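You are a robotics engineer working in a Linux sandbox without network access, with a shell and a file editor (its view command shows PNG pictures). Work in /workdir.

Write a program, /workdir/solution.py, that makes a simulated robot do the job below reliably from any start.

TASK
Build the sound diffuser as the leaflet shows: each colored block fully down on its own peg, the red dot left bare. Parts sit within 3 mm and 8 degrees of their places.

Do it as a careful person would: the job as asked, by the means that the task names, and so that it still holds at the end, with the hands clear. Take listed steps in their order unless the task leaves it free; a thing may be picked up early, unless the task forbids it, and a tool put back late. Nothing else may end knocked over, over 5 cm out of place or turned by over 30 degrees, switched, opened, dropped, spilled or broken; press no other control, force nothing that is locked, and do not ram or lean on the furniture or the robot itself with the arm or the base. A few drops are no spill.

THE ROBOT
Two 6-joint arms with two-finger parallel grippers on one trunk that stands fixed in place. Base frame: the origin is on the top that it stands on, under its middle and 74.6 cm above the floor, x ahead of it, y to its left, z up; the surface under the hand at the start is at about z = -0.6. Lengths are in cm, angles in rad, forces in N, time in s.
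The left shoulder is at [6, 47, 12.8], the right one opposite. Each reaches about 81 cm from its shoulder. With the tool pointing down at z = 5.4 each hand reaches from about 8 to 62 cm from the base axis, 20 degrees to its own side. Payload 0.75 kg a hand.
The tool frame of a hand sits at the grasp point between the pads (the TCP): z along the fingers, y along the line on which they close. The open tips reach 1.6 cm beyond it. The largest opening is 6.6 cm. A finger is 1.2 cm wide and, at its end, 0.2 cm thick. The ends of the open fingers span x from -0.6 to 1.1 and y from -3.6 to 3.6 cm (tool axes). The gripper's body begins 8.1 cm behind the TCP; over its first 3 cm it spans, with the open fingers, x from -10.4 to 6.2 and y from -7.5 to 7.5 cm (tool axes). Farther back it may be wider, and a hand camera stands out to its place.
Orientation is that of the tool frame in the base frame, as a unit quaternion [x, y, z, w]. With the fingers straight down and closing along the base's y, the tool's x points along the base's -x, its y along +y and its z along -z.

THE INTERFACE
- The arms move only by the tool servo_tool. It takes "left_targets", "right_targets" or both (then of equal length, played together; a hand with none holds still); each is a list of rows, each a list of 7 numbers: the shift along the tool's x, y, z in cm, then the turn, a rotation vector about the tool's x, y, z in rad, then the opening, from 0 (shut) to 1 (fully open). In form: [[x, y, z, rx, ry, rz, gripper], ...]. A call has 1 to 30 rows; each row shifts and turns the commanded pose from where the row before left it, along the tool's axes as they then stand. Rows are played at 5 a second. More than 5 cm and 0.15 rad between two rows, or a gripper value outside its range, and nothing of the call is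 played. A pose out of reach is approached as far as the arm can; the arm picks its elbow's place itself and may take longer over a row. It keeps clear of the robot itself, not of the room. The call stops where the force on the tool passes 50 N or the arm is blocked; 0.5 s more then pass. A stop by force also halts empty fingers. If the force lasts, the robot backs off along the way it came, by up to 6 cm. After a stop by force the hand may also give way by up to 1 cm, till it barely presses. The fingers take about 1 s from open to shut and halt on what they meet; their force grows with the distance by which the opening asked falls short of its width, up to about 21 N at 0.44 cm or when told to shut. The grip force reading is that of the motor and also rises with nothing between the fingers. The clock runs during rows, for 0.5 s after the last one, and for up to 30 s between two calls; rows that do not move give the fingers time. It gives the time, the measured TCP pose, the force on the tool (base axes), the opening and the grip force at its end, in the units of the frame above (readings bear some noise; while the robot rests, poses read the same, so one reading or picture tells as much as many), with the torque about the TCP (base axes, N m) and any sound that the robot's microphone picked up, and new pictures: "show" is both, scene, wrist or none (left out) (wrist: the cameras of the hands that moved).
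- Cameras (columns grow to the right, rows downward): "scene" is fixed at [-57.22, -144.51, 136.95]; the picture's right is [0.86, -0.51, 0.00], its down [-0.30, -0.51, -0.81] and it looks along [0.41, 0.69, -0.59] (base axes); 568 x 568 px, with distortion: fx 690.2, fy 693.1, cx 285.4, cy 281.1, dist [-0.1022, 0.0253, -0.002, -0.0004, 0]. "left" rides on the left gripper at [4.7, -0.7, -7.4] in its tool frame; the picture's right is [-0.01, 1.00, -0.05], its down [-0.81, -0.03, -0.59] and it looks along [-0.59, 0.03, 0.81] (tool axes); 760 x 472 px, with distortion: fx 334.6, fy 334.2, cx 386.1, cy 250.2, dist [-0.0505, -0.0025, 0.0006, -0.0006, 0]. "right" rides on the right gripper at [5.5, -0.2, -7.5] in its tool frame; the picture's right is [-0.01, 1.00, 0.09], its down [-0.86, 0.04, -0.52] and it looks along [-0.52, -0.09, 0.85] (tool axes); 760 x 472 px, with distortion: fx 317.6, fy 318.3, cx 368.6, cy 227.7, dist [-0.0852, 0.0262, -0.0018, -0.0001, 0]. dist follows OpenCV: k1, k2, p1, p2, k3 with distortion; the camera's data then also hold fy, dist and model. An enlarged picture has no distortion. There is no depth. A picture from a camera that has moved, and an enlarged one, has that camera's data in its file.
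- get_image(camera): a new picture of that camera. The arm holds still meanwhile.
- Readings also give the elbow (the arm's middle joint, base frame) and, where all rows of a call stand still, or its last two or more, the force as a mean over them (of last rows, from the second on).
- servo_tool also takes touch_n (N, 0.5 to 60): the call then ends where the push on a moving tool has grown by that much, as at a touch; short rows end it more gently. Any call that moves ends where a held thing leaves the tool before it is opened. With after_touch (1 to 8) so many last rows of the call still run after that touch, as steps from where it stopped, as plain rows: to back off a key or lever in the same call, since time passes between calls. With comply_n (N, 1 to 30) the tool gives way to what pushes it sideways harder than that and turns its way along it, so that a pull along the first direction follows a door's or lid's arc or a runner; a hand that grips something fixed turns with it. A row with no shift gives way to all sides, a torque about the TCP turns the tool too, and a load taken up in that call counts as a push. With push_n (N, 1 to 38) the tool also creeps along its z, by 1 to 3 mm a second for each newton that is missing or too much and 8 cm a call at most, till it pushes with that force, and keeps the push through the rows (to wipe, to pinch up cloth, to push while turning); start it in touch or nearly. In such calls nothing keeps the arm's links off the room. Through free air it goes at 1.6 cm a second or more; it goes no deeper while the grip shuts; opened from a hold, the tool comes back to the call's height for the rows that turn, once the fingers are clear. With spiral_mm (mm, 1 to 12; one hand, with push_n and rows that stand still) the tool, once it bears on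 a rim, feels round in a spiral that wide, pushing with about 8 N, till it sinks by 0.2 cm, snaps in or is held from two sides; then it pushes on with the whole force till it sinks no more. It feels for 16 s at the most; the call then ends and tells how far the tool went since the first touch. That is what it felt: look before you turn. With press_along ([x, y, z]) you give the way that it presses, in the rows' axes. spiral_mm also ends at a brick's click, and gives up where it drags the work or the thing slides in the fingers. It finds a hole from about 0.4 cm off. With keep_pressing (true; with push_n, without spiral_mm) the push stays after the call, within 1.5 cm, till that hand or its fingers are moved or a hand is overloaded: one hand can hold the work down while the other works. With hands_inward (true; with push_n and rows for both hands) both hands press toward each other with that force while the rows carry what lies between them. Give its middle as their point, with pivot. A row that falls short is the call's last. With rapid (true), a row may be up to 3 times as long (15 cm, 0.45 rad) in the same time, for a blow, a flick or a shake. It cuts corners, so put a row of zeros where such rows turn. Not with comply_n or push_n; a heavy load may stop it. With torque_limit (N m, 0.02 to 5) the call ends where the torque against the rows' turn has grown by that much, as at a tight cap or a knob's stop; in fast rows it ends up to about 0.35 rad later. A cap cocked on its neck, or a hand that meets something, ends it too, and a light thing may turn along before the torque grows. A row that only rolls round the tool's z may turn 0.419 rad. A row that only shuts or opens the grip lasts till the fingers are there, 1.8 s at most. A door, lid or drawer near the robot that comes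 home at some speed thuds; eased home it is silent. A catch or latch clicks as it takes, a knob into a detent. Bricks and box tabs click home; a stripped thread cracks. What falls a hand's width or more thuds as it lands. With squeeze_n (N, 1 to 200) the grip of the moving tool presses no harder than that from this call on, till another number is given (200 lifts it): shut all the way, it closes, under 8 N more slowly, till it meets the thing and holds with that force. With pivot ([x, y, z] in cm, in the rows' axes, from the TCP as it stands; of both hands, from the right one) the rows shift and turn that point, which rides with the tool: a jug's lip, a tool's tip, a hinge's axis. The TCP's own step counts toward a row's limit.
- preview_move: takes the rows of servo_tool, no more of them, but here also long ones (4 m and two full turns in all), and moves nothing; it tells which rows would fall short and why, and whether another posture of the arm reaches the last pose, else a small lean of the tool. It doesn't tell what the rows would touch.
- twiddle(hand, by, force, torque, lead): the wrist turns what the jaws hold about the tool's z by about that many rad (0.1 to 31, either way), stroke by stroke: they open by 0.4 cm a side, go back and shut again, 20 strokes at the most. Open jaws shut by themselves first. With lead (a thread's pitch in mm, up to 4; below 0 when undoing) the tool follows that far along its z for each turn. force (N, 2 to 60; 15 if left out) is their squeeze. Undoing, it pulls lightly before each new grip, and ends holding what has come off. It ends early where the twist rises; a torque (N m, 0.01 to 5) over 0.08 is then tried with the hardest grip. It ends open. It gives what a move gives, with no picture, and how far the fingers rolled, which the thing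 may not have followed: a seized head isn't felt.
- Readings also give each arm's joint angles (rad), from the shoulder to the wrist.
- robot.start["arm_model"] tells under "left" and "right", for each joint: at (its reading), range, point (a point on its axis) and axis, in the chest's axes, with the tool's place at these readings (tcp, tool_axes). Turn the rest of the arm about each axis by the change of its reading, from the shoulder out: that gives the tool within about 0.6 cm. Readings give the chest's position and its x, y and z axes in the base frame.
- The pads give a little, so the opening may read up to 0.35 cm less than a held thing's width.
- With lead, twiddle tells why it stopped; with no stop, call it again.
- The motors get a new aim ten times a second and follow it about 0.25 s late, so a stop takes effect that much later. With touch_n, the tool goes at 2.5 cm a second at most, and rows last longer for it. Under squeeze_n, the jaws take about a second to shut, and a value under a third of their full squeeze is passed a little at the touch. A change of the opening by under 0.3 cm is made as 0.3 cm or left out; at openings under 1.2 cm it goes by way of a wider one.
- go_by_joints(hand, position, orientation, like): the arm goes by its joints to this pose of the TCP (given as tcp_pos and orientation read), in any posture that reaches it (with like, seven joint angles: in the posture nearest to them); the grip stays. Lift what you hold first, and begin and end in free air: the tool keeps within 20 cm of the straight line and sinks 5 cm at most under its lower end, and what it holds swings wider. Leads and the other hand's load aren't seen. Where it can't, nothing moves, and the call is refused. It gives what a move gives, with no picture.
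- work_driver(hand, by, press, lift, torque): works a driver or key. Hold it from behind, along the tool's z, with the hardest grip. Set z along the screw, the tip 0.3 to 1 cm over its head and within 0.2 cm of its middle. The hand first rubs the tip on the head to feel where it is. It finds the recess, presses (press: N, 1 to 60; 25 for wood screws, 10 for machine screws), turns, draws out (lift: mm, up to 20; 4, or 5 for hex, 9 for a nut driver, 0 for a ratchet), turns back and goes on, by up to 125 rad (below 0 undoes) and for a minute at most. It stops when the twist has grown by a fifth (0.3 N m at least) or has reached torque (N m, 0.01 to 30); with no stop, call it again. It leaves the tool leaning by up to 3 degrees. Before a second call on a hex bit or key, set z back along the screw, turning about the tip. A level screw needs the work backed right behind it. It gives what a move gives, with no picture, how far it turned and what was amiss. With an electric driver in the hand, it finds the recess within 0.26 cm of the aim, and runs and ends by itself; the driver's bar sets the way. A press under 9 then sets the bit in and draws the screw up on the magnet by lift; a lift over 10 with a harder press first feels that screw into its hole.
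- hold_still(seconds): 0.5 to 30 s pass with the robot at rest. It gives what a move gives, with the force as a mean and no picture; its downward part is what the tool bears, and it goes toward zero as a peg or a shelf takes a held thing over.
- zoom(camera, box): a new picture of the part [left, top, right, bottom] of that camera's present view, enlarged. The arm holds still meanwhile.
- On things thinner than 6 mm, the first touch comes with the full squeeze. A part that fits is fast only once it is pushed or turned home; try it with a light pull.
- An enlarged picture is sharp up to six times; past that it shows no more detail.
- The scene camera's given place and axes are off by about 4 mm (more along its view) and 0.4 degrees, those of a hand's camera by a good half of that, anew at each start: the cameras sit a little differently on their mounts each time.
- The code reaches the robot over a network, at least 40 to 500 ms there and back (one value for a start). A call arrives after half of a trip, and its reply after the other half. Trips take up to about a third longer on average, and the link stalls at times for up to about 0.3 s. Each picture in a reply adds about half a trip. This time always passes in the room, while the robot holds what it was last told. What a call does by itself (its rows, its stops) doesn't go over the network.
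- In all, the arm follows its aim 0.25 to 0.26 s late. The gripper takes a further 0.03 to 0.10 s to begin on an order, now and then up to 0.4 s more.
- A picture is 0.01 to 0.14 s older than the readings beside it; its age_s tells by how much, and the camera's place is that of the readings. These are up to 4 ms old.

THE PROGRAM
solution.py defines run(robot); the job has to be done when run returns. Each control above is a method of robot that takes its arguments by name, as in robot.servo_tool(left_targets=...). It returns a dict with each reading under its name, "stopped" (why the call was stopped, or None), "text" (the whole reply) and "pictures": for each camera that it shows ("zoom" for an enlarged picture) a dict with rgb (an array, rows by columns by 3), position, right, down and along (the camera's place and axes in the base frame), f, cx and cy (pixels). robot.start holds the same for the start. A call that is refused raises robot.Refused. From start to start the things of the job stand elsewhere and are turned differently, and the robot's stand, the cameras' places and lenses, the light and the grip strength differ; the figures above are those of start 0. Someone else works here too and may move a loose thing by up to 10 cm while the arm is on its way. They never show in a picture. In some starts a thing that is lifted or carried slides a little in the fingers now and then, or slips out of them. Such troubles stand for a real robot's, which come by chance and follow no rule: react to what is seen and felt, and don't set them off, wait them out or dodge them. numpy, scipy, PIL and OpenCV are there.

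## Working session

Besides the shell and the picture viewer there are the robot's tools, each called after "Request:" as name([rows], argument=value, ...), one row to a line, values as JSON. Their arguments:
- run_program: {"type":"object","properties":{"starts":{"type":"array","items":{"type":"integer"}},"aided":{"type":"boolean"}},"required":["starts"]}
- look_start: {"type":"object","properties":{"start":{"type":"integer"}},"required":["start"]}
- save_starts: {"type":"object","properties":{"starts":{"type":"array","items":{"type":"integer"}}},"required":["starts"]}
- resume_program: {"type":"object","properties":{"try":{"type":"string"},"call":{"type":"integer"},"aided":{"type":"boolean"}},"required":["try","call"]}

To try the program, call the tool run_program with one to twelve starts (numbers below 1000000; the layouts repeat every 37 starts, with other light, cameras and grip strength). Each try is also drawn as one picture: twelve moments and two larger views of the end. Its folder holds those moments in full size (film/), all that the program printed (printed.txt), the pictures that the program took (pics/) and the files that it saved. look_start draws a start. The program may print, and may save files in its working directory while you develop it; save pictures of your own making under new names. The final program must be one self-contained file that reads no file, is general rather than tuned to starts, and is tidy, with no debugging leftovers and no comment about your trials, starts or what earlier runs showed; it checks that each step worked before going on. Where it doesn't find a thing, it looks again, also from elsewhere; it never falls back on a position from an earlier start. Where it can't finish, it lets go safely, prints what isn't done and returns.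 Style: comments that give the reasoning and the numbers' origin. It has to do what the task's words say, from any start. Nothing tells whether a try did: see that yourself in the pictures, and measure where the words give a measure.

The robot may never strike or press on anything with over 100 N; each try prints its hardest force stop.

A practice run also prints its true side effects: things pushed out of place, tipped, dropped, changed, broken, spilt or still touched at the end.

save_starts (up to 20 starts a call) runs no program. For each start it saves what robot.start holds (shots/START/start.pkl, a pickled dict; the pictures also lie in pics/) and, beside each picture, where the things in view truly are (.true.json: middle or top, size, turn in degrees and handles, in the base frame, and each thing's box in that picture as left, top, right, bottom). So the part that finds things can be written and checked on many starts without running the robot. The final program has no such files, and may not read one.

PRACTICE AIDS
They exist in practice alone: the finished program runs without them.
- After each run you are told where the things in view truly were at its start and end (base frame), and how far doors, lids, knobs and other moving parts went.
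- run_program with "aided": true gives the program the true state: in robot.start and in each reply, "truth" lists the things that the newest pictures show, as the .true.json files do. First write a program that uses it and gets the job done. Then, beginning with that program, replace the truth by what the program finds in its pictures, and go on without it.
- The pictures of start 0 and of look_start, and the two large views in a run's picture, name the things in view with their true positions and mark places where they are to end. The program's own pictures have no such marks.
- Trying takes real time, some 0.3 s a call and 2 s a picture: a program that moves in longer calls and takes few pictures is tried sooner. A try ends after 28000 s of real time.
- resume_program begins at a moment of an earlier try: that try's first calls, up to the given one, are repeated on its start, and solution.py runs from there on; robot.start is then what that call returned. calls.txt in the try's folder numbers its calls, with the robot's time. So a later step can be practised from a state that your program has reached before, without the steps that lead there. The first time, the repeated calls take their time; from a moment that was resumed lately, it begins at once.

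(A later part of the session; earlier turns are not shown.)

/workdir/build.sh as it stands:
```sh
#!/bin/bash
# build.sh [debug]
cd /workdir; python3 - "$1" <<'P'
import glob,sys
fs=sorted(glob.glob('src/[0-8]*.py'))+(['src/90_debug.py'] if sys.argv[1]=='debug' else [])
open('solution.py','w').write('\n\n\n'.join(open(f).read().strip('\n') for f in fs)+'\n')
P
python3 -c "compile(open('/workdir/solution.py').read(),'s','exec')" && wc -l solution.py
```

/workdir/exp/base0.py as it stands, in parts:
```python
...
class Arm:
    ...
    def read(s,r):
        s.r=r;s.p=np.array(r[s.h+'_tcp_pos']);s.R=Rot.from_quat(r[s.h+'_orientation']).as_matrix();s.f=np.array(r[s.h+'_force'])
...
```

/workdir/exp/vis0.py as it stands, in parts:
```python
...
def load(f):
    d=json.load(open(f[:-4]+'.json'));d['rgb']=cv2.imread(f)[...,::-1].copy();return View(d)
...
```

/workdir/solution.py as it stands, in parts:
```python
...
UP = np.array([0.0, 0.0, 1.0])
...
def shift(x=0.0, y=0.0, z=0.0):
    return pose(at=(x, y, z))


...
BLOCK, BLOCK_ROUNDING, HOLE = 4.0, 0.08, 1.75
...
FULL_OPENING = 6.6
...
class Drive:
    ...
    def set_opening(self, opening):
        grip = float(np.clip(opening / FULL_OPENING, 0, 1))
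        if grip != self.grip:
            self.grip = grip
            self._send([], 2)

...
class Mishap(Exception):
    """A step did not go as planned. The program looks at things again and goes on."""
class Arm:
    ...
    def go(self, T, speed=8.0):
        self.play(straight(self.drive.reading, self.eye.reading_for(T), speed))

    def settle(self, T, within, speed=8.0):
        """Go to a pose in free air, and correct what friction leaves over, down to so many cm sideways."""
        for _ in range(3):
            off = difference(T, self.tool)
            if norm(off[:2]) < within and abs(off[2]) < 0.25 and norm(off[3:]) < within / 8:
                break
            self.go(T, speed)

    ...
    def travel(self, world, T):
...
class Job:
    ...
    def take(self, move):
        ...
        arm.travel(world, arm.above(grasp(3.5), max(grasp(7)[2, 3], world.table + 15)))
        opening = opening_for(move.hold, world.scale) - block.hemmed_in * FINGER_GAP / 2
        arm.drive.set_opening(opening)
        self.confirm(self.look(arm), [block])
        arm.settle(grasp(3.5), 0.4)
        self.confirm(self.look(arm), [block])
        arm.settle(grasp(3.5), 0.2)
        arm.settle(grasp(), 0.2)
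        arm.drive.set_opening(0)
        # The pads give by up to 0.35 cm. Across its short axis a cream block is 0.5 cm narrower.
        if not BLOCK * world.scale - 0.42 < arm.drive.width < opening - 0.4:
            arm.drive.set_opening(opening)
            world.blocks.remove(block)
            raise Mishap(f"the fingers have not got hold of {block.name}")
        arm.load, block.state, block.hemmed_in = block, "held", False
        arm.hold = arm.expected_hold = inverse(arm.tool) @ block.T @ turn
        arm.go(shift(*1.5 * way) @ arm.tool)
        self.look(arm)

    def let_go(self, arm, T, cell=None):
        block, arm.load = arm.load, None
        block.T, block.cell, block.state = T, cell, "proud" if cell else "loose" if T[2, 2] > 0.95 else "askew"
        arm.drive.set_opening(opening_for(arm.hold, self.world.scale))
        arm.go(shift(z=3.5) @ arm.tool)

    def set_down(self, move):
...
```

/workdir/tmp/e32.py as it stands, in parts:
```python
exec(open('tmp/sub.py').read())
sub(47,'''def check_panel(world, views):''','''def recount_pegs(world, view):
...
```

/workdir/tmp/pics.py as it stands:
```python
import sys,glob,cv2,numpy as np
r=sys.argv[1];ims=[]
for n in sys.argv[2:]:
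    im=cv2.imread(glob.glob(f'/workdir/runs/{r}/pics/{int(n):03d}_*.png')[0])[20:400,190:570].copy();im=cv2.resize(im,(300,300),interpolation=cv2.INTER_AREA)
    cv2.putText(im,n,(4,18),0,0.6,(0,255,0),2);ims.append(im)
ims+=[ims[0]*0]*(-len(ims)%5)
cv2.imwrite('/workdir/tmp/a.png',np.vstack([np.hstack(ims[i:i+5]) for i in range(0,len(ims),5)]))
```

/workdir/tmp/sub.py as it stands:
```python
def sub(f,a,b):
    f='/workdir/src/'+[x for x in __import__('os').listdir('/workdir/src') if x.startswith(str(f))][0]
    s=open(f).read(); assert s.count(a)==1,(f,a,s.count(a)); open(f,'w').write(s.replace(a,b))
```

View /workdir/tmp/a.png

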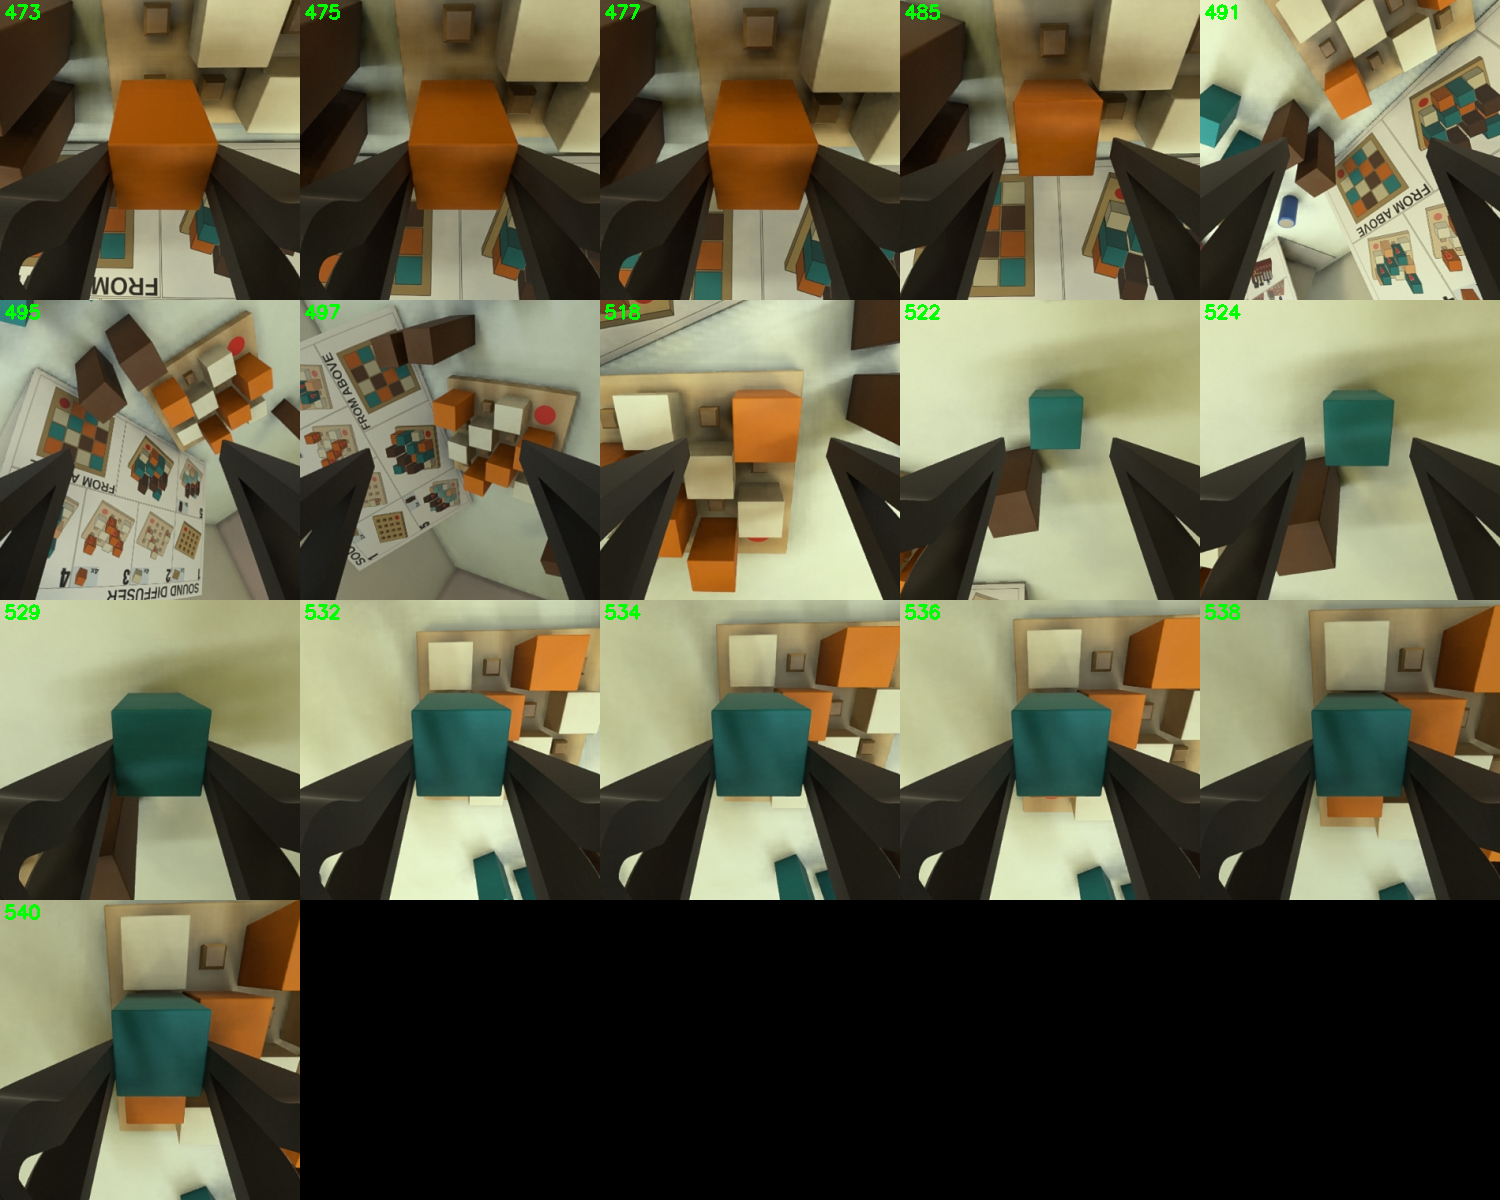

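```bash
cd /workdir && sed -n 424,448p runs/038_start2098/calls.txt | awk '{printf "%s:%s%s ", $1,$2,($4=="get_image"?"P":"")}'; echo; python3 - <<'P'
import glob,json,numpy as np
np.set_printoptions(precision=2,suppress=True)
def cam(n):
    j=json.load(open(glob.glob(f'runs/038_start2098/pics/{n:03d}_left*.json')[0]));T=np.eye(4);T[:3,:3]=np.c_[j['right'],j['down'],j['along']];T[:3,3]=j['position'];return T,j
print(cam(485)[1].keys())
M=np.eye(4);M[:3,:3]=np.c_[[0,1,0],[-.83,0,-.56],[-.56,0,.83]];M[:3,3]=5.1,-.3,-7.5
for n in (447,460,473,475,477,485,491):
    try: T=cam(n)[0]@np.linalg.inv(M);print(n,cam(n)[0][:3,3],'tip',(T@[.4,0,1.6,1])[:3],'z axis',T[:3,2])
    except Exception as e: print(n,e)
P
ls runs/038_start2098/pics | grep png | sed 's/_.*//' | awk '$1+0>=440 && $1+0<=473{printf "%d ", $1+0}'; python3 tmp/pics.py 038_start2098 $(ls runs/038_start2098/pics | grep png | sed 's/_.*//' | awk '$1+0>=448 && $1+0<=465{print $1+0}' | head -5)
```

```text
424:780.8 425:781.2P 426:784.0 427:784.3P 428:787.1 429:787.5P 430:789.0 431:790.1 432:791.2 433:792.2 434:793.7 435:795.2 436:797.3 437:797.7P 438:800.1 439:805.2 440:809.6 441:811.8 442:812.1P 443:818.7 444:823.3 445:824.8 446:825.1P 447:829.9 448:830.2P 
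dict_keys(['position', 'right', 'down', 'along', 'f', 'cx', 'cy', 'fy', 'dist', 'model', 'age_s'])
447 [33.23 11.78 18.74] tip [33.64  9.04  8.89] z axis [ 0.03  0.21 -0.98]
460 [39.25  2.75 17.12] tip [45.78  2.95  9.24] z axis [ 0.21  0.01 -0.98]
473 [39.35  2.87 16.37] tip [45.85  3.03  8.47] z axis [ 0.21  0.01 -0.98]
475 [39.39  2.88 14.14] tip [45.96  3.05  6.29] z axis [ 0.22  0.01 -0.97]
477 [39.39  2.86 13.05] tip [45.93  3.01  5.18] z axis [ 0.21  0.01 -0.98]
485 [38.93  2.69 14.97] tip [45.23  3.06  6.91] z axis [ 0.18  0.03 -0.98]
491 [37.18 10.19 28.75] tip [41.78  6.64 20.33] z axis [ 0.15 -0.02 -0.99]
447 450 452 457 460 465 469 473 
```

View /workdir/tmp/a.png

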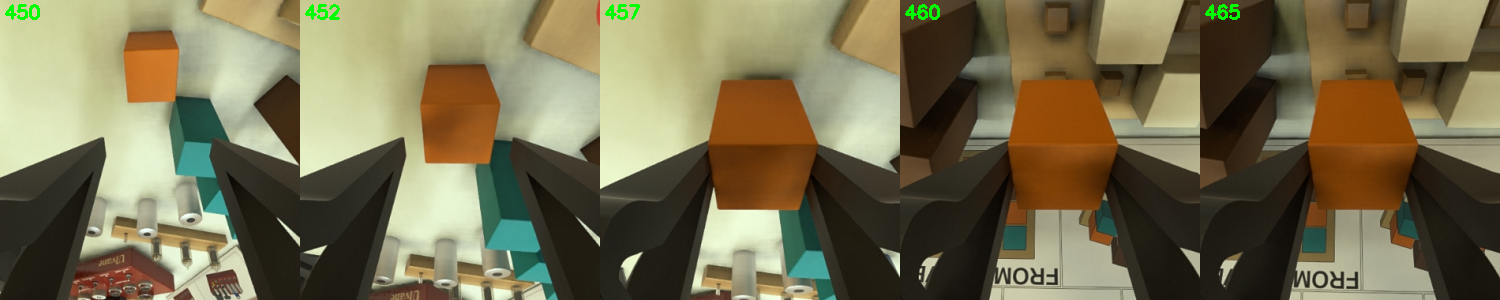

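```bash
cd /workdir && cp solution.py tmp/solution_036.py && python3 - <<'P'
exec(open('tmp/sub.py').read())
sub(70,"""        arm.go(shift(z=3.5) @ arm.tool)
""","""        # The tips lie up to 2.2 cm below the block's top. After a push, friction can leave a rise a centimetre short.
        arm.settle(shift(z=3.5) @ arm.tool, 1.0)
""")
sub(70,"""        arm.drive.set_opening(0)
        arm.travel(world, shift(*off + 2 * UP) @ T)
""","""        arm.drive.set_opening(0)
        if arm.drive.width > BLOCK / 2:       # moving off with the block between them would drag the panel along
            arm.drive.set_opening(FULL_OPENING)
            raise Mishap("the fingers have shut on a block")
        arm.travel(world, shift(*off + 2 * UP) @ T)
""")
P
./build.sh && awk 'length>120{print FILENAME": "FNR}' solution.py; diff tmp/solution_036.py solution.py; md5sum solution.py; cp -r src tmp/src_039
```

```text
2392 solution.py
2192c2192,2193
<         arm.go(shift(z=3.5) @ arm.tool)
---
>         # The tips lie up to 2.2 cm below the block's top. After a push, friction can leave a rise a centimetre short.
>         arm.settle(shift(z=3.5) @ arm.tool, 1.0)
2275a2277,2279
>         if arm.drive.width > BLOCK / 2:       # moving off with the block between them would drag the panel along
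>             arm.drive.set_opening(FULL_OPENING)
>             raise Mishap("the fingers have shut on a block")
ea1a4f971ce08047fab4378c106e8864  solution.py
```

Request:
run_program(starts=[2102,2135,2103,2105,2108,2111,2114,2116,2117,2120,2129,2133])

```text
start 2102: the program ran to its end; ended at 1325 s after 865 calls; force stops 0; side effects: none; picture: runs/039_start2102/film.png
truly, at the start (base frame, cm): diffuser panel middle [39.6, 14.0, 0.7], turned 176.0 degrees; cream block middle [18.4, 27.7, 0.8], turned 163.0 degrees; cream block middle [26.2, -1.7, 0.8], turned -93.0 degrees; cream block middle [23.6, 16.4, 0.8], turned 2.0 degrees; cream block middle [21.0, 34.4, 0.8], turned -113.0 degrees; orange block middle [42.5, 44.0, 2.0], turned -140.0 degrees; orange block middle [40.1, -5.4, 2.0], turned -1.0 degrees; orange block middle [32.9, -5.3, 2.0], turned 61.0 degrees; orange block middle [37.3, 34.5, 2.0], turned -162.0 degrees; teal block middle [32.1, 45.4, 3.2], turned 158.0 degrees; teal block middle [39.8, -20.8, 3.2], turned 30.0 degrees; teal block middle [54.0, 31.8, 3.2], turned 62.0 degrees; teal block middle [30.5, 29.9, 3.2], turned 105.0 degrees; brown block middle [47.1, -16.7, 4.4], turned 109.0 degrees; brown block middle [18.1, -5.1, 4.4], turned 172.0 degrees; brown block middle [44.7, -0.5, 4.4], turned 168.0 degrees
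truly, at the end (base frame, cm): diffuser panel middle [39.6, 14.1, 0.7], turned 176.0 degrees; cream block middle [41.2, 7.6, 2.8], turned -5.0 degrees; cream block middle [37.3, 12.1, 2.8], turned -4.0 degrees; cream block middle [33.4, 16.6, 2.8], turned -94.0 degrees; cream block middle [46.3, 19.9, 2.8], turned 85.0 degrees; orange block middle [37.9, 20.5, 4.0], turned 85.0 degrees; orange block middle [32.8, 8.2, 4.1], turned 86.0 degrees; orange block middle [41.8, 16.0, 4.0], turned 86.0 degrees; orange block middle [45.7, 11.5, 4.0], turned 85.0 degrees; teal block middle [45.4, 7.3, 5.3], turned 85.0 degrees; teal block middle [33.1, 12.4, 5.3], turned 175.0 degrees; teal block middle [42.0, 20.2, 5.3], turned 175.0 degrees; teal block middle [37.6, 16.3, 5.3], turned 85.0 degrees; brown block middle [37.0, 7.9, 6.5], turned 86.0 degrees; brown block middle [41.5, 11.8, 6.5], turned -4.0 degrees; brown block middle [46.0, 15.7, 6.5], turned 86.0 degrees
Looking again: stopped in row 7 (left hand): the held thing left the tool; the commanded pose is now the measured one
Looking again: the fingers have shut on a block
The diffuser is built.

start 2135: the program ran to its end; ended at 1482 s after 845 calls; force stops 0; side effects: none; picture: runs/039_start2135/film.png
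truly, at the start (base frame, cm): diffuser panel middle [39.7, 9.8, 1.2], turned -91.0 degrees; cream block middle [18.2, 25.3, 1.3], turned 15.0 degrees; cream block middle [17.2, -19.9, 1.3], turned -106.0 degrees; cream block middle [21.2, 9.0, 1.3], turned -2.0 degrees; cream block middle [23.8, 30.7, 1.3], turned -164.0 degrees; orange block middle [33.9, 25.7, 2.4], turned 70.0 degrees; orange block middle [27.6, -3.4, 2.4], turned -73.0 degrees; orange block middle [50.8, 33.4, 2.4], turned 99.0 degrees; orange block middle [46.4, 27.8, 2.4], turned 159.0 degrees; teal block middle [33.4, -8.0, 3.6], turned -79.0 degrees; teal block middle [38.7, -12.7, 3.6], turned 3.0 degrees; teal block middle [44.4, -16.8, 3.6], turned -70.0 degrees; teal block middle [26.4, 36.3, 3.6], turned 84.0 degrees; brown block middle [32.3, 32.2, 4.8], turned 98.0 degrees; brown block middle [41.9, -3.9, 4.8], turned -19.0 degrees; brown block middle [47.4, -5.1, 4.8], turned -103.0 degrees
truly, at the end (base frame, cm): diffuser panel middle [39.7, 9.9, 1.2], turned -91.0 degrees; cream block middle [45.8, 11.7, 3.3], turned -93.0 degrees; cream block middle [37.5, 3.9, 3.3], turned 89.0 degrees; cream block middle [33.8, 16.0, 3.3], turned -1.0 degrees; cream block middle [41.6, 7.8, 3.2], turned 88.0 degrees; orange block middle [41.8, 15.8, 4.5], turned -2.0 degrees; orange block middle [37.8, 11.9, 4.4], turned 90.0 degrees; orange block middle [33.6, 8.0, 4.4], turned -3.0 degrees; orange block middle [45.6, 3.7, 4.4], turned 179.0 degrees; teal block middle [45.8, 15.7, 5.6], turned -1.0 degrees; teal block middle [37.6, 7.9, 5.6], turned 89.0 degrees; teal block middle [41.5, 3.8, 5.6], turned -1.0 degrees; teal block middle [33.7, 12.0, 5.6], turned -1.0 degrees; brown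 block middle [41.8, 11.8, 6.7], turned 178.0 degrees; brown block middle [45.7, 7.7, 6.7], turned -2.0 degrees; brown block middle [37.8, 15.9, 6.8], turned 179.0 degrees
Looking again: the cream block is not where it was
Looking again: the fingers have shut on a block
The diffuser is built.

start 2103: the program ran to its end; ended at 1606 s after 940 calls; force stops 1, the hardest at 50 N; side effects: none; picture: runs/039_start2103/film.png
truly, at the start (base frame, cm): diffuser panel middle [41.0, 6.4, 1.6], turned -87.0 degrees; cream block middle [16.7, 22.0, 1.7], turned 60.0 degrees; cream block middle [19.8, -19.9, 1.7], turned -151.0 degrees; cream block middle [24.6, -6.1, 1.7], turned -54.0 degrees; cream block middle [11.6, 28.0, 1.7], turned 138.0 degrees; orange block middle [31.4, 21.9, 2.9], turned -55.0 degrees; orange block middle [50.5, -23.2, 2.9], turned -85.0 degrees; orange block middle [31.0, -11.5, 2.9], turned -95.0 degrees; orange block middle [33.0, -17.6, 2.9], turned 75.0 degrees; teal block middle [37.0, 25.4, 4.1], turned -89.0 degrees; teal block middle [27.9, 35.4, 4.1], turned 91.0 degrees; teal block middle [43.9, -16.5, 4.1], turned 179.0 degrees; teal block middle [39.5, 32.2, 4.1], turned 24.0 degrees; brown block middle [50.4, 24.4, 5.3], turned -31.0 degrees; brown block middle [58.7, -19.8, 5.3], turned 50.0 degrees; brown block middle [44.8, -9.4, 5.3], turned -118.0 degrees
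truly, at the end (base frame, cm): diffuser panel middle [41.0, 6.4, 1.6], turned -87.0 degrees; cream block middle [43.2, 4.5, 3.7], turned -88.0 degrees; cream block middle [39.3, 0.1, 3.7], turned 93.0 degrees; cream block middle [34.6, 12.3, 3.7], turned 93.0 degrees; cream block middle [47.1, 8.8, 3.7], turned -87.0 degrees; orange block middle [38.9, 8.4, 4.9], turned -178.0 degrees; orange block middle [35.0, 4.1, 4.9], turned 3.0 degrees; orange block middle [42.8, 12.7, 4.9], turned 2.0 degrees; orange block middle [47.5, 0.5, 4.9], turned -86.0 degrees; teal block middle [39.1, 4.3, 6.1], turned 93.0 degrees; teal block middle [46.9, 12.9, 6.1], turned -87.0 degrees; teal block middle [43.4, 0.3, 6.1], turned -87.0 degrees; teal block middle [34.8, 8.2, 6.1], turned -177.0 degrees; brown block middle [43.0, 8.6, 7.3], turned 93.0 degrees; brown block middle [38.7, 12.5, 7.3], turned -177.0 degrees; brown block middle [47.2, 4.7, 7.3], turned -87.0 degrees
The diffuser is built.

start 2105: the program ran to its end; ended at 959 s after 592 calls; force stops 0; side effects: none; picture: runs/039_start2105/film.png
truly, at the start (base frame, cm): diffuser panel middle [31.8, 18.3, 1.7], turned -116.0 degrees; cream block middle [9.3, 31.3, 1.8], turned 138.0 degrees; cream block middle [7.2, 7.3, 1.8], turned 6.0 degrees; cream block middle [23.3, -0.9, 1.8], turned 103.0 degrees; cream block middle [26.7, 39.6, 1.8], turned 118.0 degrees; orange block middle [37.7, 42.0, 3.1], turned -80.0 degrees; orange block middle [47.3, 41.2, 3.1], turned -71.0 degrees; orange block middle [54.6, 46.4, 3.1], turned 128.0 degrees; orange block middle [33.6, 48.5, 3.1], turned 12.0 degrees; teal block middle [41.1, 2.9, 4.4], turned 144.0 degrees; teal block middle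 [48.1, -3.9, 4.4], turned 122.0 degrees; teal block middle [49.0, 11.1, 4.4], turned -110.0 degrees; teal block middle [32.4, -0.6, 4.4], turned -103.0 degrees; brown block middle [52.3, 29.4, 5.7], turned -123.0 degrees; brown block middle [39.0, -9.7, 5.7], turned -107.0 degrees; brown block middle [28.6, -6.8, 5.7], turned -95.0 degrees
truly, at the end (base frame, cm): diffuser panel middle [31.8, 18.3, 1.7], turned -116.0 degrees; cream block middle [26.8, 13.2, 4.0], turned 154.0 degrees; cream block middle [28.8, 27.3, 4.0], turned -116.0 degrees; cream block middle [38.8, 17.3, 4.0], turned 64.0 degrees; cream block middle [32.8, 15.2, 4.0], turned -26.0 degrees; orange block middle [24.8, 19.2, 5.3], turned 154.0 degrees; orange block middle [36.8, 23.3, 5.3], turned -116.0 degrees; orange block middle [30.8, 21.3, 5.3], turned 64.0 degrees; orange block middle [34.8, 9.2, 5.3], turned -117.0 degrees; teal block middle [30.8, 11.2, 6.6], turned -26.0 degrees; teal block middle [26.8, 23.2, 6.6], turned -116.0 degrees; teal block middle [28.8, 17.2, 6.6], turned -26.0 degrees; teal block middle [40.9, 21.2, 6.6], turned -26.0 degrees; brown block middle [34.8, 19.2, 8.0], turned -117.0 degrees; brown block middle [36.9, 13.2, 7.9], turned -116.0 degrees; brown block middle [32.9, 25.2, 7.9], turned 154.0 degrees
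The diffuser is built.

start 2108: the program ran to its end; ended at 1174 s after 649 calls; force stops 0; side effects: none; picture: runs/039_start2108/film.png
truly, at the start (base frame, cm): diffuser panel middle [38.9, 9.6, 1.3], turned -91.0 degrees; cream block middle [17.9, 12.7, 1.4], turned -39.0 degrees; cream block middle [22.6, -11.9, 1.4], turned 152.0 degrees; cream block middle [32.9, -6.4, 1.4], turned 141.0 degrees; cream block middle [25.3, 33.4, 1.4], turned -48.0 degrees; orange block middle [31.5, 24.0, 2.6], turned -163.0 degrees; orange block middle [44.8, -18.6, 2.6], turned -57.0 degrees; orange block middle [49.0, -5.8, 2.6], turned -83.0 degrees; orange block middle [47.6, 28.0, 2.6], turned 95.0 degrees; teal block middle [38.1, 23.8, 3.8], turned -89.0 degrees; teal block middle [39.9, 33.2, 3.8], turned -80.0 degrees; teal block middle [48.2, -11.9, 3.8], turned 103.0 degrees; teal block middle [40.0, -3.7, 3.8], turned 179.0 degrees; brown block middle [38.2, -11.5, 5.0], turned 60.0 degrees; brown block middle [31.2, 35.8, 5.0], turned 150.0 degrees; brown block middle [59.4, -18.7, 5.0], turned 93.0 degrees
truly, at the end (base frame, cm): diffuser panel middle [38.8, 9.7, 1.3], turned -90.0 degrees; cream block middle [40.8, 7.6, 3.4], turned 89.0 degrees; cream block middle [36.6, 3.4, 3.4], turned -90.0 degrees; cream block middle [45.0, 11.7, 3.4], turned 179.0 degrees; cream block middle [32.6, 15.9, 3.4], turned -90.0 degrees; orange block middle [36.7, 11.7, 4.6], turned 90.0 degrees; orange block middle [32.5, 7.6, 4.7], turned 180.0 degrees; orange block middle [40.9, 15.9, 4.6], turned 90.0 degrees; orange block middle [44.9, 3.4, 4.6], turned 90.0 degrees; teal block middle [45.0, 15.9, 5.8], turned 0.0 degrees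; teal block middle [32.6, 11.7, 5.9], turned 0.0 degrees; teal block middle [36.7, 7.6, 5.8], turned -179.0 degrees; teal block middle [40.8, 3.4, 5.8], turned 180.0 degrees; brown block middle [36.7, 15.9, 7.0], turned 0.0 degrees; brown block middle [40.8, 11.6, 7.1], turned -90.0 degrees; brown block middle [45.0, 7.5, 7.1], turned 180.0 degrees
Looking again: stopped in row 6 (left hand): the held thing left the tool; the commanded pose is now the measured one
The diffuser is built.

start 2111: the program ran to its end; ended at 1324 s after 684 calls; force stops 0; side effects: none; picture: runs/039_start2111/film.png
truly, at the start (base frame, cm): diffuser panel middle [32.7, 6.5, 1.0], turned -160.0 degrees; cream block middle [20.1, 23.5, 1.1], turned 66.0 degrees; cream block middle [13.7, -18.5, 1.1], turned 137.0 degrees; cream block middle [17.2, -6.5, 1.1], turned 57.0 degrees; cream block middle [8.5, 25.5, 1.1], turned 105.0 degrees; orange block middle [9.1, 16.0, 2.3], turned -105.0 degrees; orange block middle [26.1, -22.2, 2.3], turned 8.0 degrees; orange block middle [47.0, -10.6, 2.3], turned -72.0 degrees; orange block middle [29.0, 38.9, 2.3], turned -136.0 degrees; teal block middle [30.4, -12.6, 3.5], turned -74.0 degrees; teal block middle [40.8, -15.3, 3.5], turned -67.0 degrees; teal block middle [48.1, -17.3, 3.5], turned -66.0 degrees; teal block middle [39.1, 38.9, 3.5], turned -31.0 degrees; brown block middle [39.4, 26.6, 4.7], turned 148.0 degrees; brown block middle [36.7, -9.9, 4.7], turned 31.0 degrees; brown block middle [30.0, 26.1, 4.7], turned -85.0 degrees
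truly, at the end (base frame, cm): diffuser panel middle [32.7, 6.5, 1.0], turned -160.0 degrees; cream block middle [36.8, 1.3, 3.1], turned 20.0 degrees; cream block middle [31.5, 3.8, 3.1], turned 20.0 degrees; cream block middle [26.1, 6.3, 3.2], turned -70.0 degrees; cream block middle [36.5, 14.5, 3.1], turned 20.0 degrees; orange block middle [34.0, 9.2, 4.4], turned 110.0 degrees; orange block middle [28.6, 11.7, 4.4], turned 110.0 degrees; orange block middle [29.0, -1.5, 4.4], turned -160.0 degrees; orange block middle [39.4, 6.6, 4.4], turned -160.0 degrees; teal block middle [32.6, 13.1, 5.6], turned 20.0 degrees; teal block middle [27.5, 2.4, 5.6], turned 109.0 degrees; teal block middle [40.7, 2.7, 5.6], turned 20.0 degrees; teal block middle [30.1, 7.7, 5.6], turned 20.0 degrees; brown block middle [37.9, 10.6, 6.8], turned 20.0 degrees; brown block middle [32.9, -0.1, 6.8], turned 20.0 degrees; brown block middle [35.4, 5.2, 6.8], turned 19.0 degrees
The diffuser is built.

start 2114: the program ran to its end; ended at 1045 s after 620 calls; force stops 0; side effects: none; picture: runs/039_start2114/film.png
truly, at the start (base frame, cm): diffuser panel middle [19.2, 7.7, 1.0], turned -151.0 degrees; cream block middle [9.1, 25.9, 1.1], turned -99.0 degrees; cream block middle [29.7, -9.9, 1.1], turned 23.0 degrees; cream block middle [19.5, -11.0, 1.1], turned 138.0 degrees; cream block middle [19.4, 26.4, 1.1], turned 142.0 degrees; orange block middle [31.3, 30.4, 2.3], turned 18.0 degrees; orange block middle [42.5, 15.5, 2.3], turned -31.0 degrees; orange block middle [39.4, -1.8, 2.3], turned -97.0 degrees; orange block middle [33.1, 20.3, 2.3], turned -110.0 degrees; teal block middle [41.3, -11.6, 3.5], turned 97.0 degrees; teal block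 middle [39.1, -21.7, 3.5], turned 26.0 degrees; teal block middle [46.5, -0.7, 3.5], turned 167.0 degrees; teal block middle [34.8, 43.0, 3.5], turned -10.0 degrees; brown block middle [39.1, 22.9, 4.8], turned 16.0 degrees; brown block middle [44.6, 9.0, 4.8], turned -74.0 degrees; brown block middle [49.7, -15.4, 4.8], turned 169.0 degrees
truly, at the end (base frame, cm): diffuser panel middle [19.2, 7.7, 1.0], turned -151.0 degrees; cream block middle [24.2, 3.1, 3.2], turned 29.0 degrees; cream block middle [18.4, 4.7, 3.2], turned 29.0 degrees; cream block middle [12.5, 6.4, 3.2], turned 119.0 degrees; cream block middle [21.7, 16.4, 3.2], turned -151.0 degrees; orange block middle [14.2, 12.3, 4.4], turned -61.0 degrees; orange block middle [20.0, 10.6, 4.5], turned 29.0 degrees; orange block middle [16.7, -1.1, 4.4], turned -61.0 degrees; orange block middle [25.9, 8.9, 4.4], turned -151.0 degrees; teal block middle [14.6, 2.6, 5.7], turned 29.0 degrees; teal block middle [16.3, 8.5, 5.6], turned -151.0 degrees; teal block middle [28.0, 5.2, 5.6], turned -61.0 degrees; teal block middle [18.0, 14.3, 5.7], turned -151.0 degrees; brown block middle [23.8, 12.7, 6.9], turned 29.0 degrees; brown block middle [22.1, 6.9, 6.9], turned 29.0 degrees; brown block middle [20.5, 1.0, 6.9], turned -151.0 degrees
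Looking again: the cream block is not where it was
Looking again: stopped in row 5 (left hand): the held thing left the tool; the commanded pose is now the measured one
The diffuser is built.

start 2116: the program ran to its end; ended at 1418 s after 740 calls; force stops 0; side effects: none; picture: runs/039_start2116/film.png
truly, at the start (base frame, cm): diffuser panel middle [38.3, 9.5, 1.5], turned -93.0 degrees; cream block middle [17.3, 25.3, 1.6], turned 156.0 degrees; cream block middle [15.9, -15.0, 1.6], turned 51.0 degrees; cream block middle [19.6, 1.7, 1.6], turned -29.0 degrees; cream block middle [31.4, 40.8, 1.6], turned 45.0 degrees; orange block middle [32.7, -8.8, 3.0], turned -86.0 degrees; orange block middle [33.2, -15.4, 3.0], turned -97.0 degrees; orange block middle [26.2, 29.3, 3.0], turned -105.0 degrees; orange block middle [40.5, 34.0, 3.0], turned -85.0 degrees; teal block middle [42.9, 24.8, 4.3], turned -149.0 degrees; teal block middle [50.2, 28.5, 4.3], turned -172.0 degrees; teal block middle [40.9, -7.9, 4.3], turned -91.0 degrees; teal block middle [35.5, 25.4, 4.3], turned -16.0 degrees; brown block middle [39.8, -17.4, 5.7], turned 95.0 degrees; brown block middle [48.5, -18.6, 5.7], turned 145.0 degrees; brown block middle [48.0, -5.8, 5.7], turned 101.0 degrees
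truly, at the end (base frame, cm): diffuser panel middle [38.2, 9.4, 1.5], turned -94.0 degrees; cream block middle [31.8, 16.7, 3.9], turned 176.0 degrees; cream block middle [35.5, 2.6, 3.9], turned 176.0 degrees; cream block middle [40.4, 6.9, 3.9], turned -4.0 degrees; cream block middle [45.3, 11.3, 3.9], turned 176.0 degrees; orange block middle [36.1, 11.9, 5.2], turned -93.0 degrees; orange block middle [44.7, 2.0, 5.2], turned -93.0 degrees; orange block middle [41.0, 16.1, 5.2], turned 86.0 degrees; orange block middle [31.2, 7.6, 5.2], turned 176.0 degrees; teal block middle [31.5, 12.3, 6.6], turned -4.0 degrees; teal block middle [35.7, 7.3, 6.6], turned -94.0 degrees; teal block middle [40.1, 2.3, 6.6], turned -4.0 degrees; teal block middle [45.6, 15.9, 6.6], turned -4.0 degrees; brown block middle [36.4, 16.5, 7.9], turned -94.0 degrees; brown block middle [45.0, 6.6, 7.9], turned -94.0 degrees; brown block middle [40.7, 11.6, 7.9], turned -4.0 degrees
The diffuser is built.

start 2117: the program ran to its end; ended at 1315 s after 864 calls; force stops 0; side effects: none; picture: runs/039_start2117/film.png
truly, at the start (base frame, cm): diffuser panel middle [42.8, 4.8, 0.9], turned -104.0 degrees; cream block middle [22.2, 13.4, 1.0], turned 65.0 degrees; cream block middle [22.2, -15.4, 1.0], turned 88.0 degrees; cream block middle [16.7, -10.4, 1.0], turned -104.0 degrees; cream block middle [28.6, 21.2, 1.0], turned -119.0 degrees; orange block middle [46.5, -21.2, 2.3], turned -73.0 degrees; orange block middle [28.5, -25.7, 2.3], turned 109.0 degrees; orange block middle [34.1, -16.2, 2.3], turned -2.0 degrees; orange block middle [53.3, 32.1, 2.3], turned 143.0 degrees; teal block middle [47.7, -12.4, 3.6], turned -63.0 degrees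; teal block middle [37.1, 24.3, 3.6], turned 173.0 degrees; teal block middle [41.2, -10.0, 3.6], turned -102.0 degrees; teal block middle [53.9, -26.9, 3.6], turned 155.0 degrees; brown block middle [41.2, 31.6, 5.0], turned -136.0 degrees; brown block middle [31.1, 31.8, 5.0], turned -2.0 degrees; brown block middle [48.9, 20.5, 5.0], turned -164.0 degrees
truly, at the end (base frame, cm): diffuser panel middle [42.7, 4.8, 0.9], turned -103.0 degrees; cream block middle [49.9, 5.4, 3.2], turned -14.0 degrees; cream block middle [38.9, -1.4, 3.2], turned 76.0 degrees; cream block middle [44.4, 2.0, 3.2], turned -103.0 degrees; cream block middle [37.7, 13.0, 3.2], turned -103.0 degrees; orange block middle [35.5, 4.0, 4.6], turned 167.0 degrees; orange block middle [41.0, 7.5, 4.5], turned -14.0 degrees; orange block middle [47.9, -3.5, 4.6], turned -13.0 degrees; orange block middle [46.5, 10.9, 4.5], turned -104.0 degrees; teal block middle [40.0, 3.1, 5.9], turned -14.0 degrees; teal block middle [36.6, 8.6, 5.9], turned 167.0 degrees; teal block middle [51.0, 9.9, 5.9], turned 167.0 degrees; teal block middle [43.4, -2.4, 5.9], turned -103.0 degrees; brown block middle [42.1, 12.0, 7.2], turned 167.0 degrees; brown block middle [48.9, 1.0, 7.2], turned 167.0 degrees; brown block middle [45.5, 6.5, 7.2], turned 167.0 degrees
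Looking again: the orange block is not where it was
The diffuser is built.

start 2120: the program ran to its end; ended at 1184 s after 683 calls; force stops 0; side effects: none; picture: runs/039_start2120/film.png
truly, at the start (base frame, cm): diffuser panel middle [40.3, 16.1, 0.7], turned 92.0 degrees; cream block middle [20.6, 7.5, 0.8], turned -140.0 degrees; cream block middle [19.6, -16.1, 0.8], turned 155.0 degrees; cream block middle [31.2, -15.6, 0.8], turned -95.0 degrees; cream block middle [16.3, 22.2, 0.8], turned -46.0 degrees; orange block middle [32.4, -0.1, 2.0], turned 72.0 degrees; orange block middle [32.0, 36.2, 2.0], turned -76.0 degrees; orange block middle [41.6, 30.0, 2.0], turned -58.0 degrees; orange block middle [48.3, -19.6, 2.0], turned 114.0 degrees; teal block middle [33.4, 29.6, 3.2], turned 104.0 degrees; teal block middle [40.2, 38.0, 3.2], turned 136.0 degrees; teal block middle [42.5, 1.6, 3.2], turned -80.0 degrees; teal block middle [44.1, -8.2, 3.2], turned 105.0 degrees; brown block middle [47.9, 37.6, 4.4], turned -6.0 degrees; brown block middle [55.4, -18.4, 4.4], turned -91.0 degrees; brown block middle [51.0, -4.3, 4.4], turned 3.0 degrees
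truly, at the end (base frame, cm): diffuser panel middle [40.2, 16.1, 0.7], turned 92.0 degrees; cream block middle [38.0, 18.1, 2.9], turned -88.0 degrees; cream block middle [46.6, 10.1, 2.9], turned -88.0 degrees; cream block middle [34.1, 13.8, 2.9], turned 2.0 degrees; cream block middle [42.0, 22.4, 2.9], turned -177.0 degrees; orange block middle [42.3, 14.1, 4.1], turned -88.0 degrees; orange block middle [33.8, 22.1, 4.1], turned -88.0 degrees; orange block middle [46.3, 18.4, 4.1], turned -178.0 degrees; orange block middle [38.3, 9.7, 4.1], turned -88.0 degrees; teal block middle [46.4, 14.3, 5.3], turned 2.0 degrees; teal block middle [42.2, 18.2, 5.3], turned 92.0 degrees; teal block middle [37.9, 22.2, 5.3], turned -88.0 degrees; teal block middle [34.2, 9.6, 5.3], turned 91.0 degrees; brown block middle [33.9, 17.9, 6.5], turned -178.0 degrees; brown block middle [38.2, 13.9, 6.5], turned 3.0 degrees; brown block middle [42.5, 9.8, 6.5], turned 92.0 degrees
The diffuser is built.

start 2129: the program ran to its end; ended at 1199 s after 628 calls; force stops 0; side effects: none; picture: runs/039_start2129/film.png
truly, at the start (base frame, cm): diffuser panel middle [38.8, 8.2, 1.6], turned -87.0 degrees; cream block middle [12.0, 9.9, 1.7], turned 152.0 degrees; cream block middle [7.8, -7.4, 1.7], turned 103.0 degrees; cream block middle [29.0, -8.8, 1.7], turned -40.0 degrees; cream block middle [34.1, 37.7, 1.7], turned -78.0 degrees; orange block middle [27.6, 22.7, 3.0], turned -148.0 degrees; orange block middle [31.7, -19.5, 3.0], turned -108.0 degrees; orange block middle [34.5, -12.6, 3.0], turned -87.0 degrees; orange block middle [48.2, 32.5, 3.0], turned -103.0 degrees; teal block middle [37.5, 25.0, 4.2], turned -114.0 degrees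; teal block middle [41.0, -22.3, 4.2], turned 18.0 degrees; teal block middle [42.9, -14.2, 4.2], turned 132.0 degrees; teal block middle [47.6, -19.8, 4.2], turned 168.0 degrees; brown block middle [47.7, 23.7, 5.5], turned 5.0 degrees; brown block middle [42.1, 30.0, 5.5], turned 91.0 degrees; brown block middle [46.8, -7.9, 5.5], turned -62.0 degrees
truly, at the end (base frame, cm): diffuser panel middle [38.8, 8.2, 1.6], turned -87.0 degrees; cream block middle [41.1, 6.2, 3.8], turned 94.0 degrees; cream block middle [37.0, 1.6, 3.9], turned 93.0 degrees; cream block middle [32.0, 14.2, 3.8], turned 94.0 degrees; cream block middle [45.1, 10.7, 3.9], turned -176.0 degrees; orange block middle [40.6, 14.7, 5.1], turned -177.0 degrees; orange block middle [45.7, 2.1, 5.2], turned 4.0 degrees; orange block middle [32.5, 5.6, 5.1], turned -177.0 degrees; orange block middle [36.5, 10.2, 5.1], turned -176.0 degrees; teal block middle [36.8, 5.9, 6.3], turned 3.0 degrees; teal block middle [32.2, 9.9, 6.3], turned 93.0 degrees; teal block middle [44.8, 15.0, 6.3], turned -177.0 degrees; teal block middle [41.3, 1.9, 6.3], turned -86.0 degrees; brown block middle [36.3, 14.5, 7.6], turned 93.0 degrees; brown block middle [45.2, 6.4, 7.6], turned -176.0 degrees; brown block middle [40.8, 10.4, 7.6], turned -176.0 degrees
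The diffuser is built.

start 2133: the program ran to its end; ended at 1065 s after 618 calls; force stops 0; side effects: none; picture: runs/039_start2133/film.png
truly, at the start (base frame, cm): diffuser panel middle [37.0, 3.8, 1.3], turned -92.0 degrees; cream block middle [11.8, 11.9, 1.4], turned -54.0 degrees; cream block middle [17.7, -27.9, 1.4], turned -56.0 degrees; cream block middle [4.7, -8.4, 1.4], turned -101.0 degrees; cream block middle [15.5, 21.2, 1.4], turned -166.0 degrees; orange block middle [40.3, -11.5, 2.7], turned -94.0 degrees; orange block middle [27.5, -22.7, 2.7], turned -92.0 degrees; orange block middle [48.4, -23.1, 2.7], turned -100.0 degrees; orange block middle [31.9, 28.4, 2.7], turned 111.0 degrees; teal block middle [39.8, 21.0, 3.9], turned 13.0 degrees; teal block middle [21.5, -12.0, 3.9], turned -56.0 degrees; teal block middle [30.9, 20.1, 3.9], turned -115.0 degrees; teal block middle [40.1, 31.0, 3.9], turned 131.0 degrees; brown block middle [47.9, 19.9, 5.2], turned -122.0 degrees; brown block middle [38.6, -23.1, 5.2], turned -168.0 degrees; brown block middle [48.0, -13.4, 5.2], turned -11.0 degrees
truly, at the end (base frame, cm): diffuser panel middle [36.9, 3.8, 1.3], turned -92.0 degrees; cream block middle [30.7, 10.6, 3.5], turned -92.0 degrees; cream block middle [43.5, 5.7, 3.5], turned -3.0 degrees; cream block middle [39.0, 1.5, 3.5], turned 178.0 degrees; cream block middle [34.5, -2.6, 3.5], turned -2.0 degrees; orange block middle [43.2, -3.0, 4.8], turned -92.0 degrees; orange block middle [34.8, 6.0, 4.9], turned 87.0 degrees; orange block middle [30.3, 1.9, 4.8], turned -92.0 degrees; orange block middle [39.4, 10.2, 4.8], turned -3.0 degrees; teal block middle [30.5, 6.2, 6.1], turned -2.0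 degrees; teal block middle [38.8, -2.9, 6.1], turned -2.0 degrees; teal block middle [34.7, 1.7, 6.1], turned 177.0 degrees; teal block middle [43.7, 10.0, 6.1], turned -2.0 degrees; brown block middle [39.2, 5.9, 7.3], turned -2.0 degrees; brown block middle [43.4, 1.3, 7.3], turned -93.0 degrees; brown block middle [35.0, 10.3, 7.4], turned -2.0 degrees
The diffuser is built.
```

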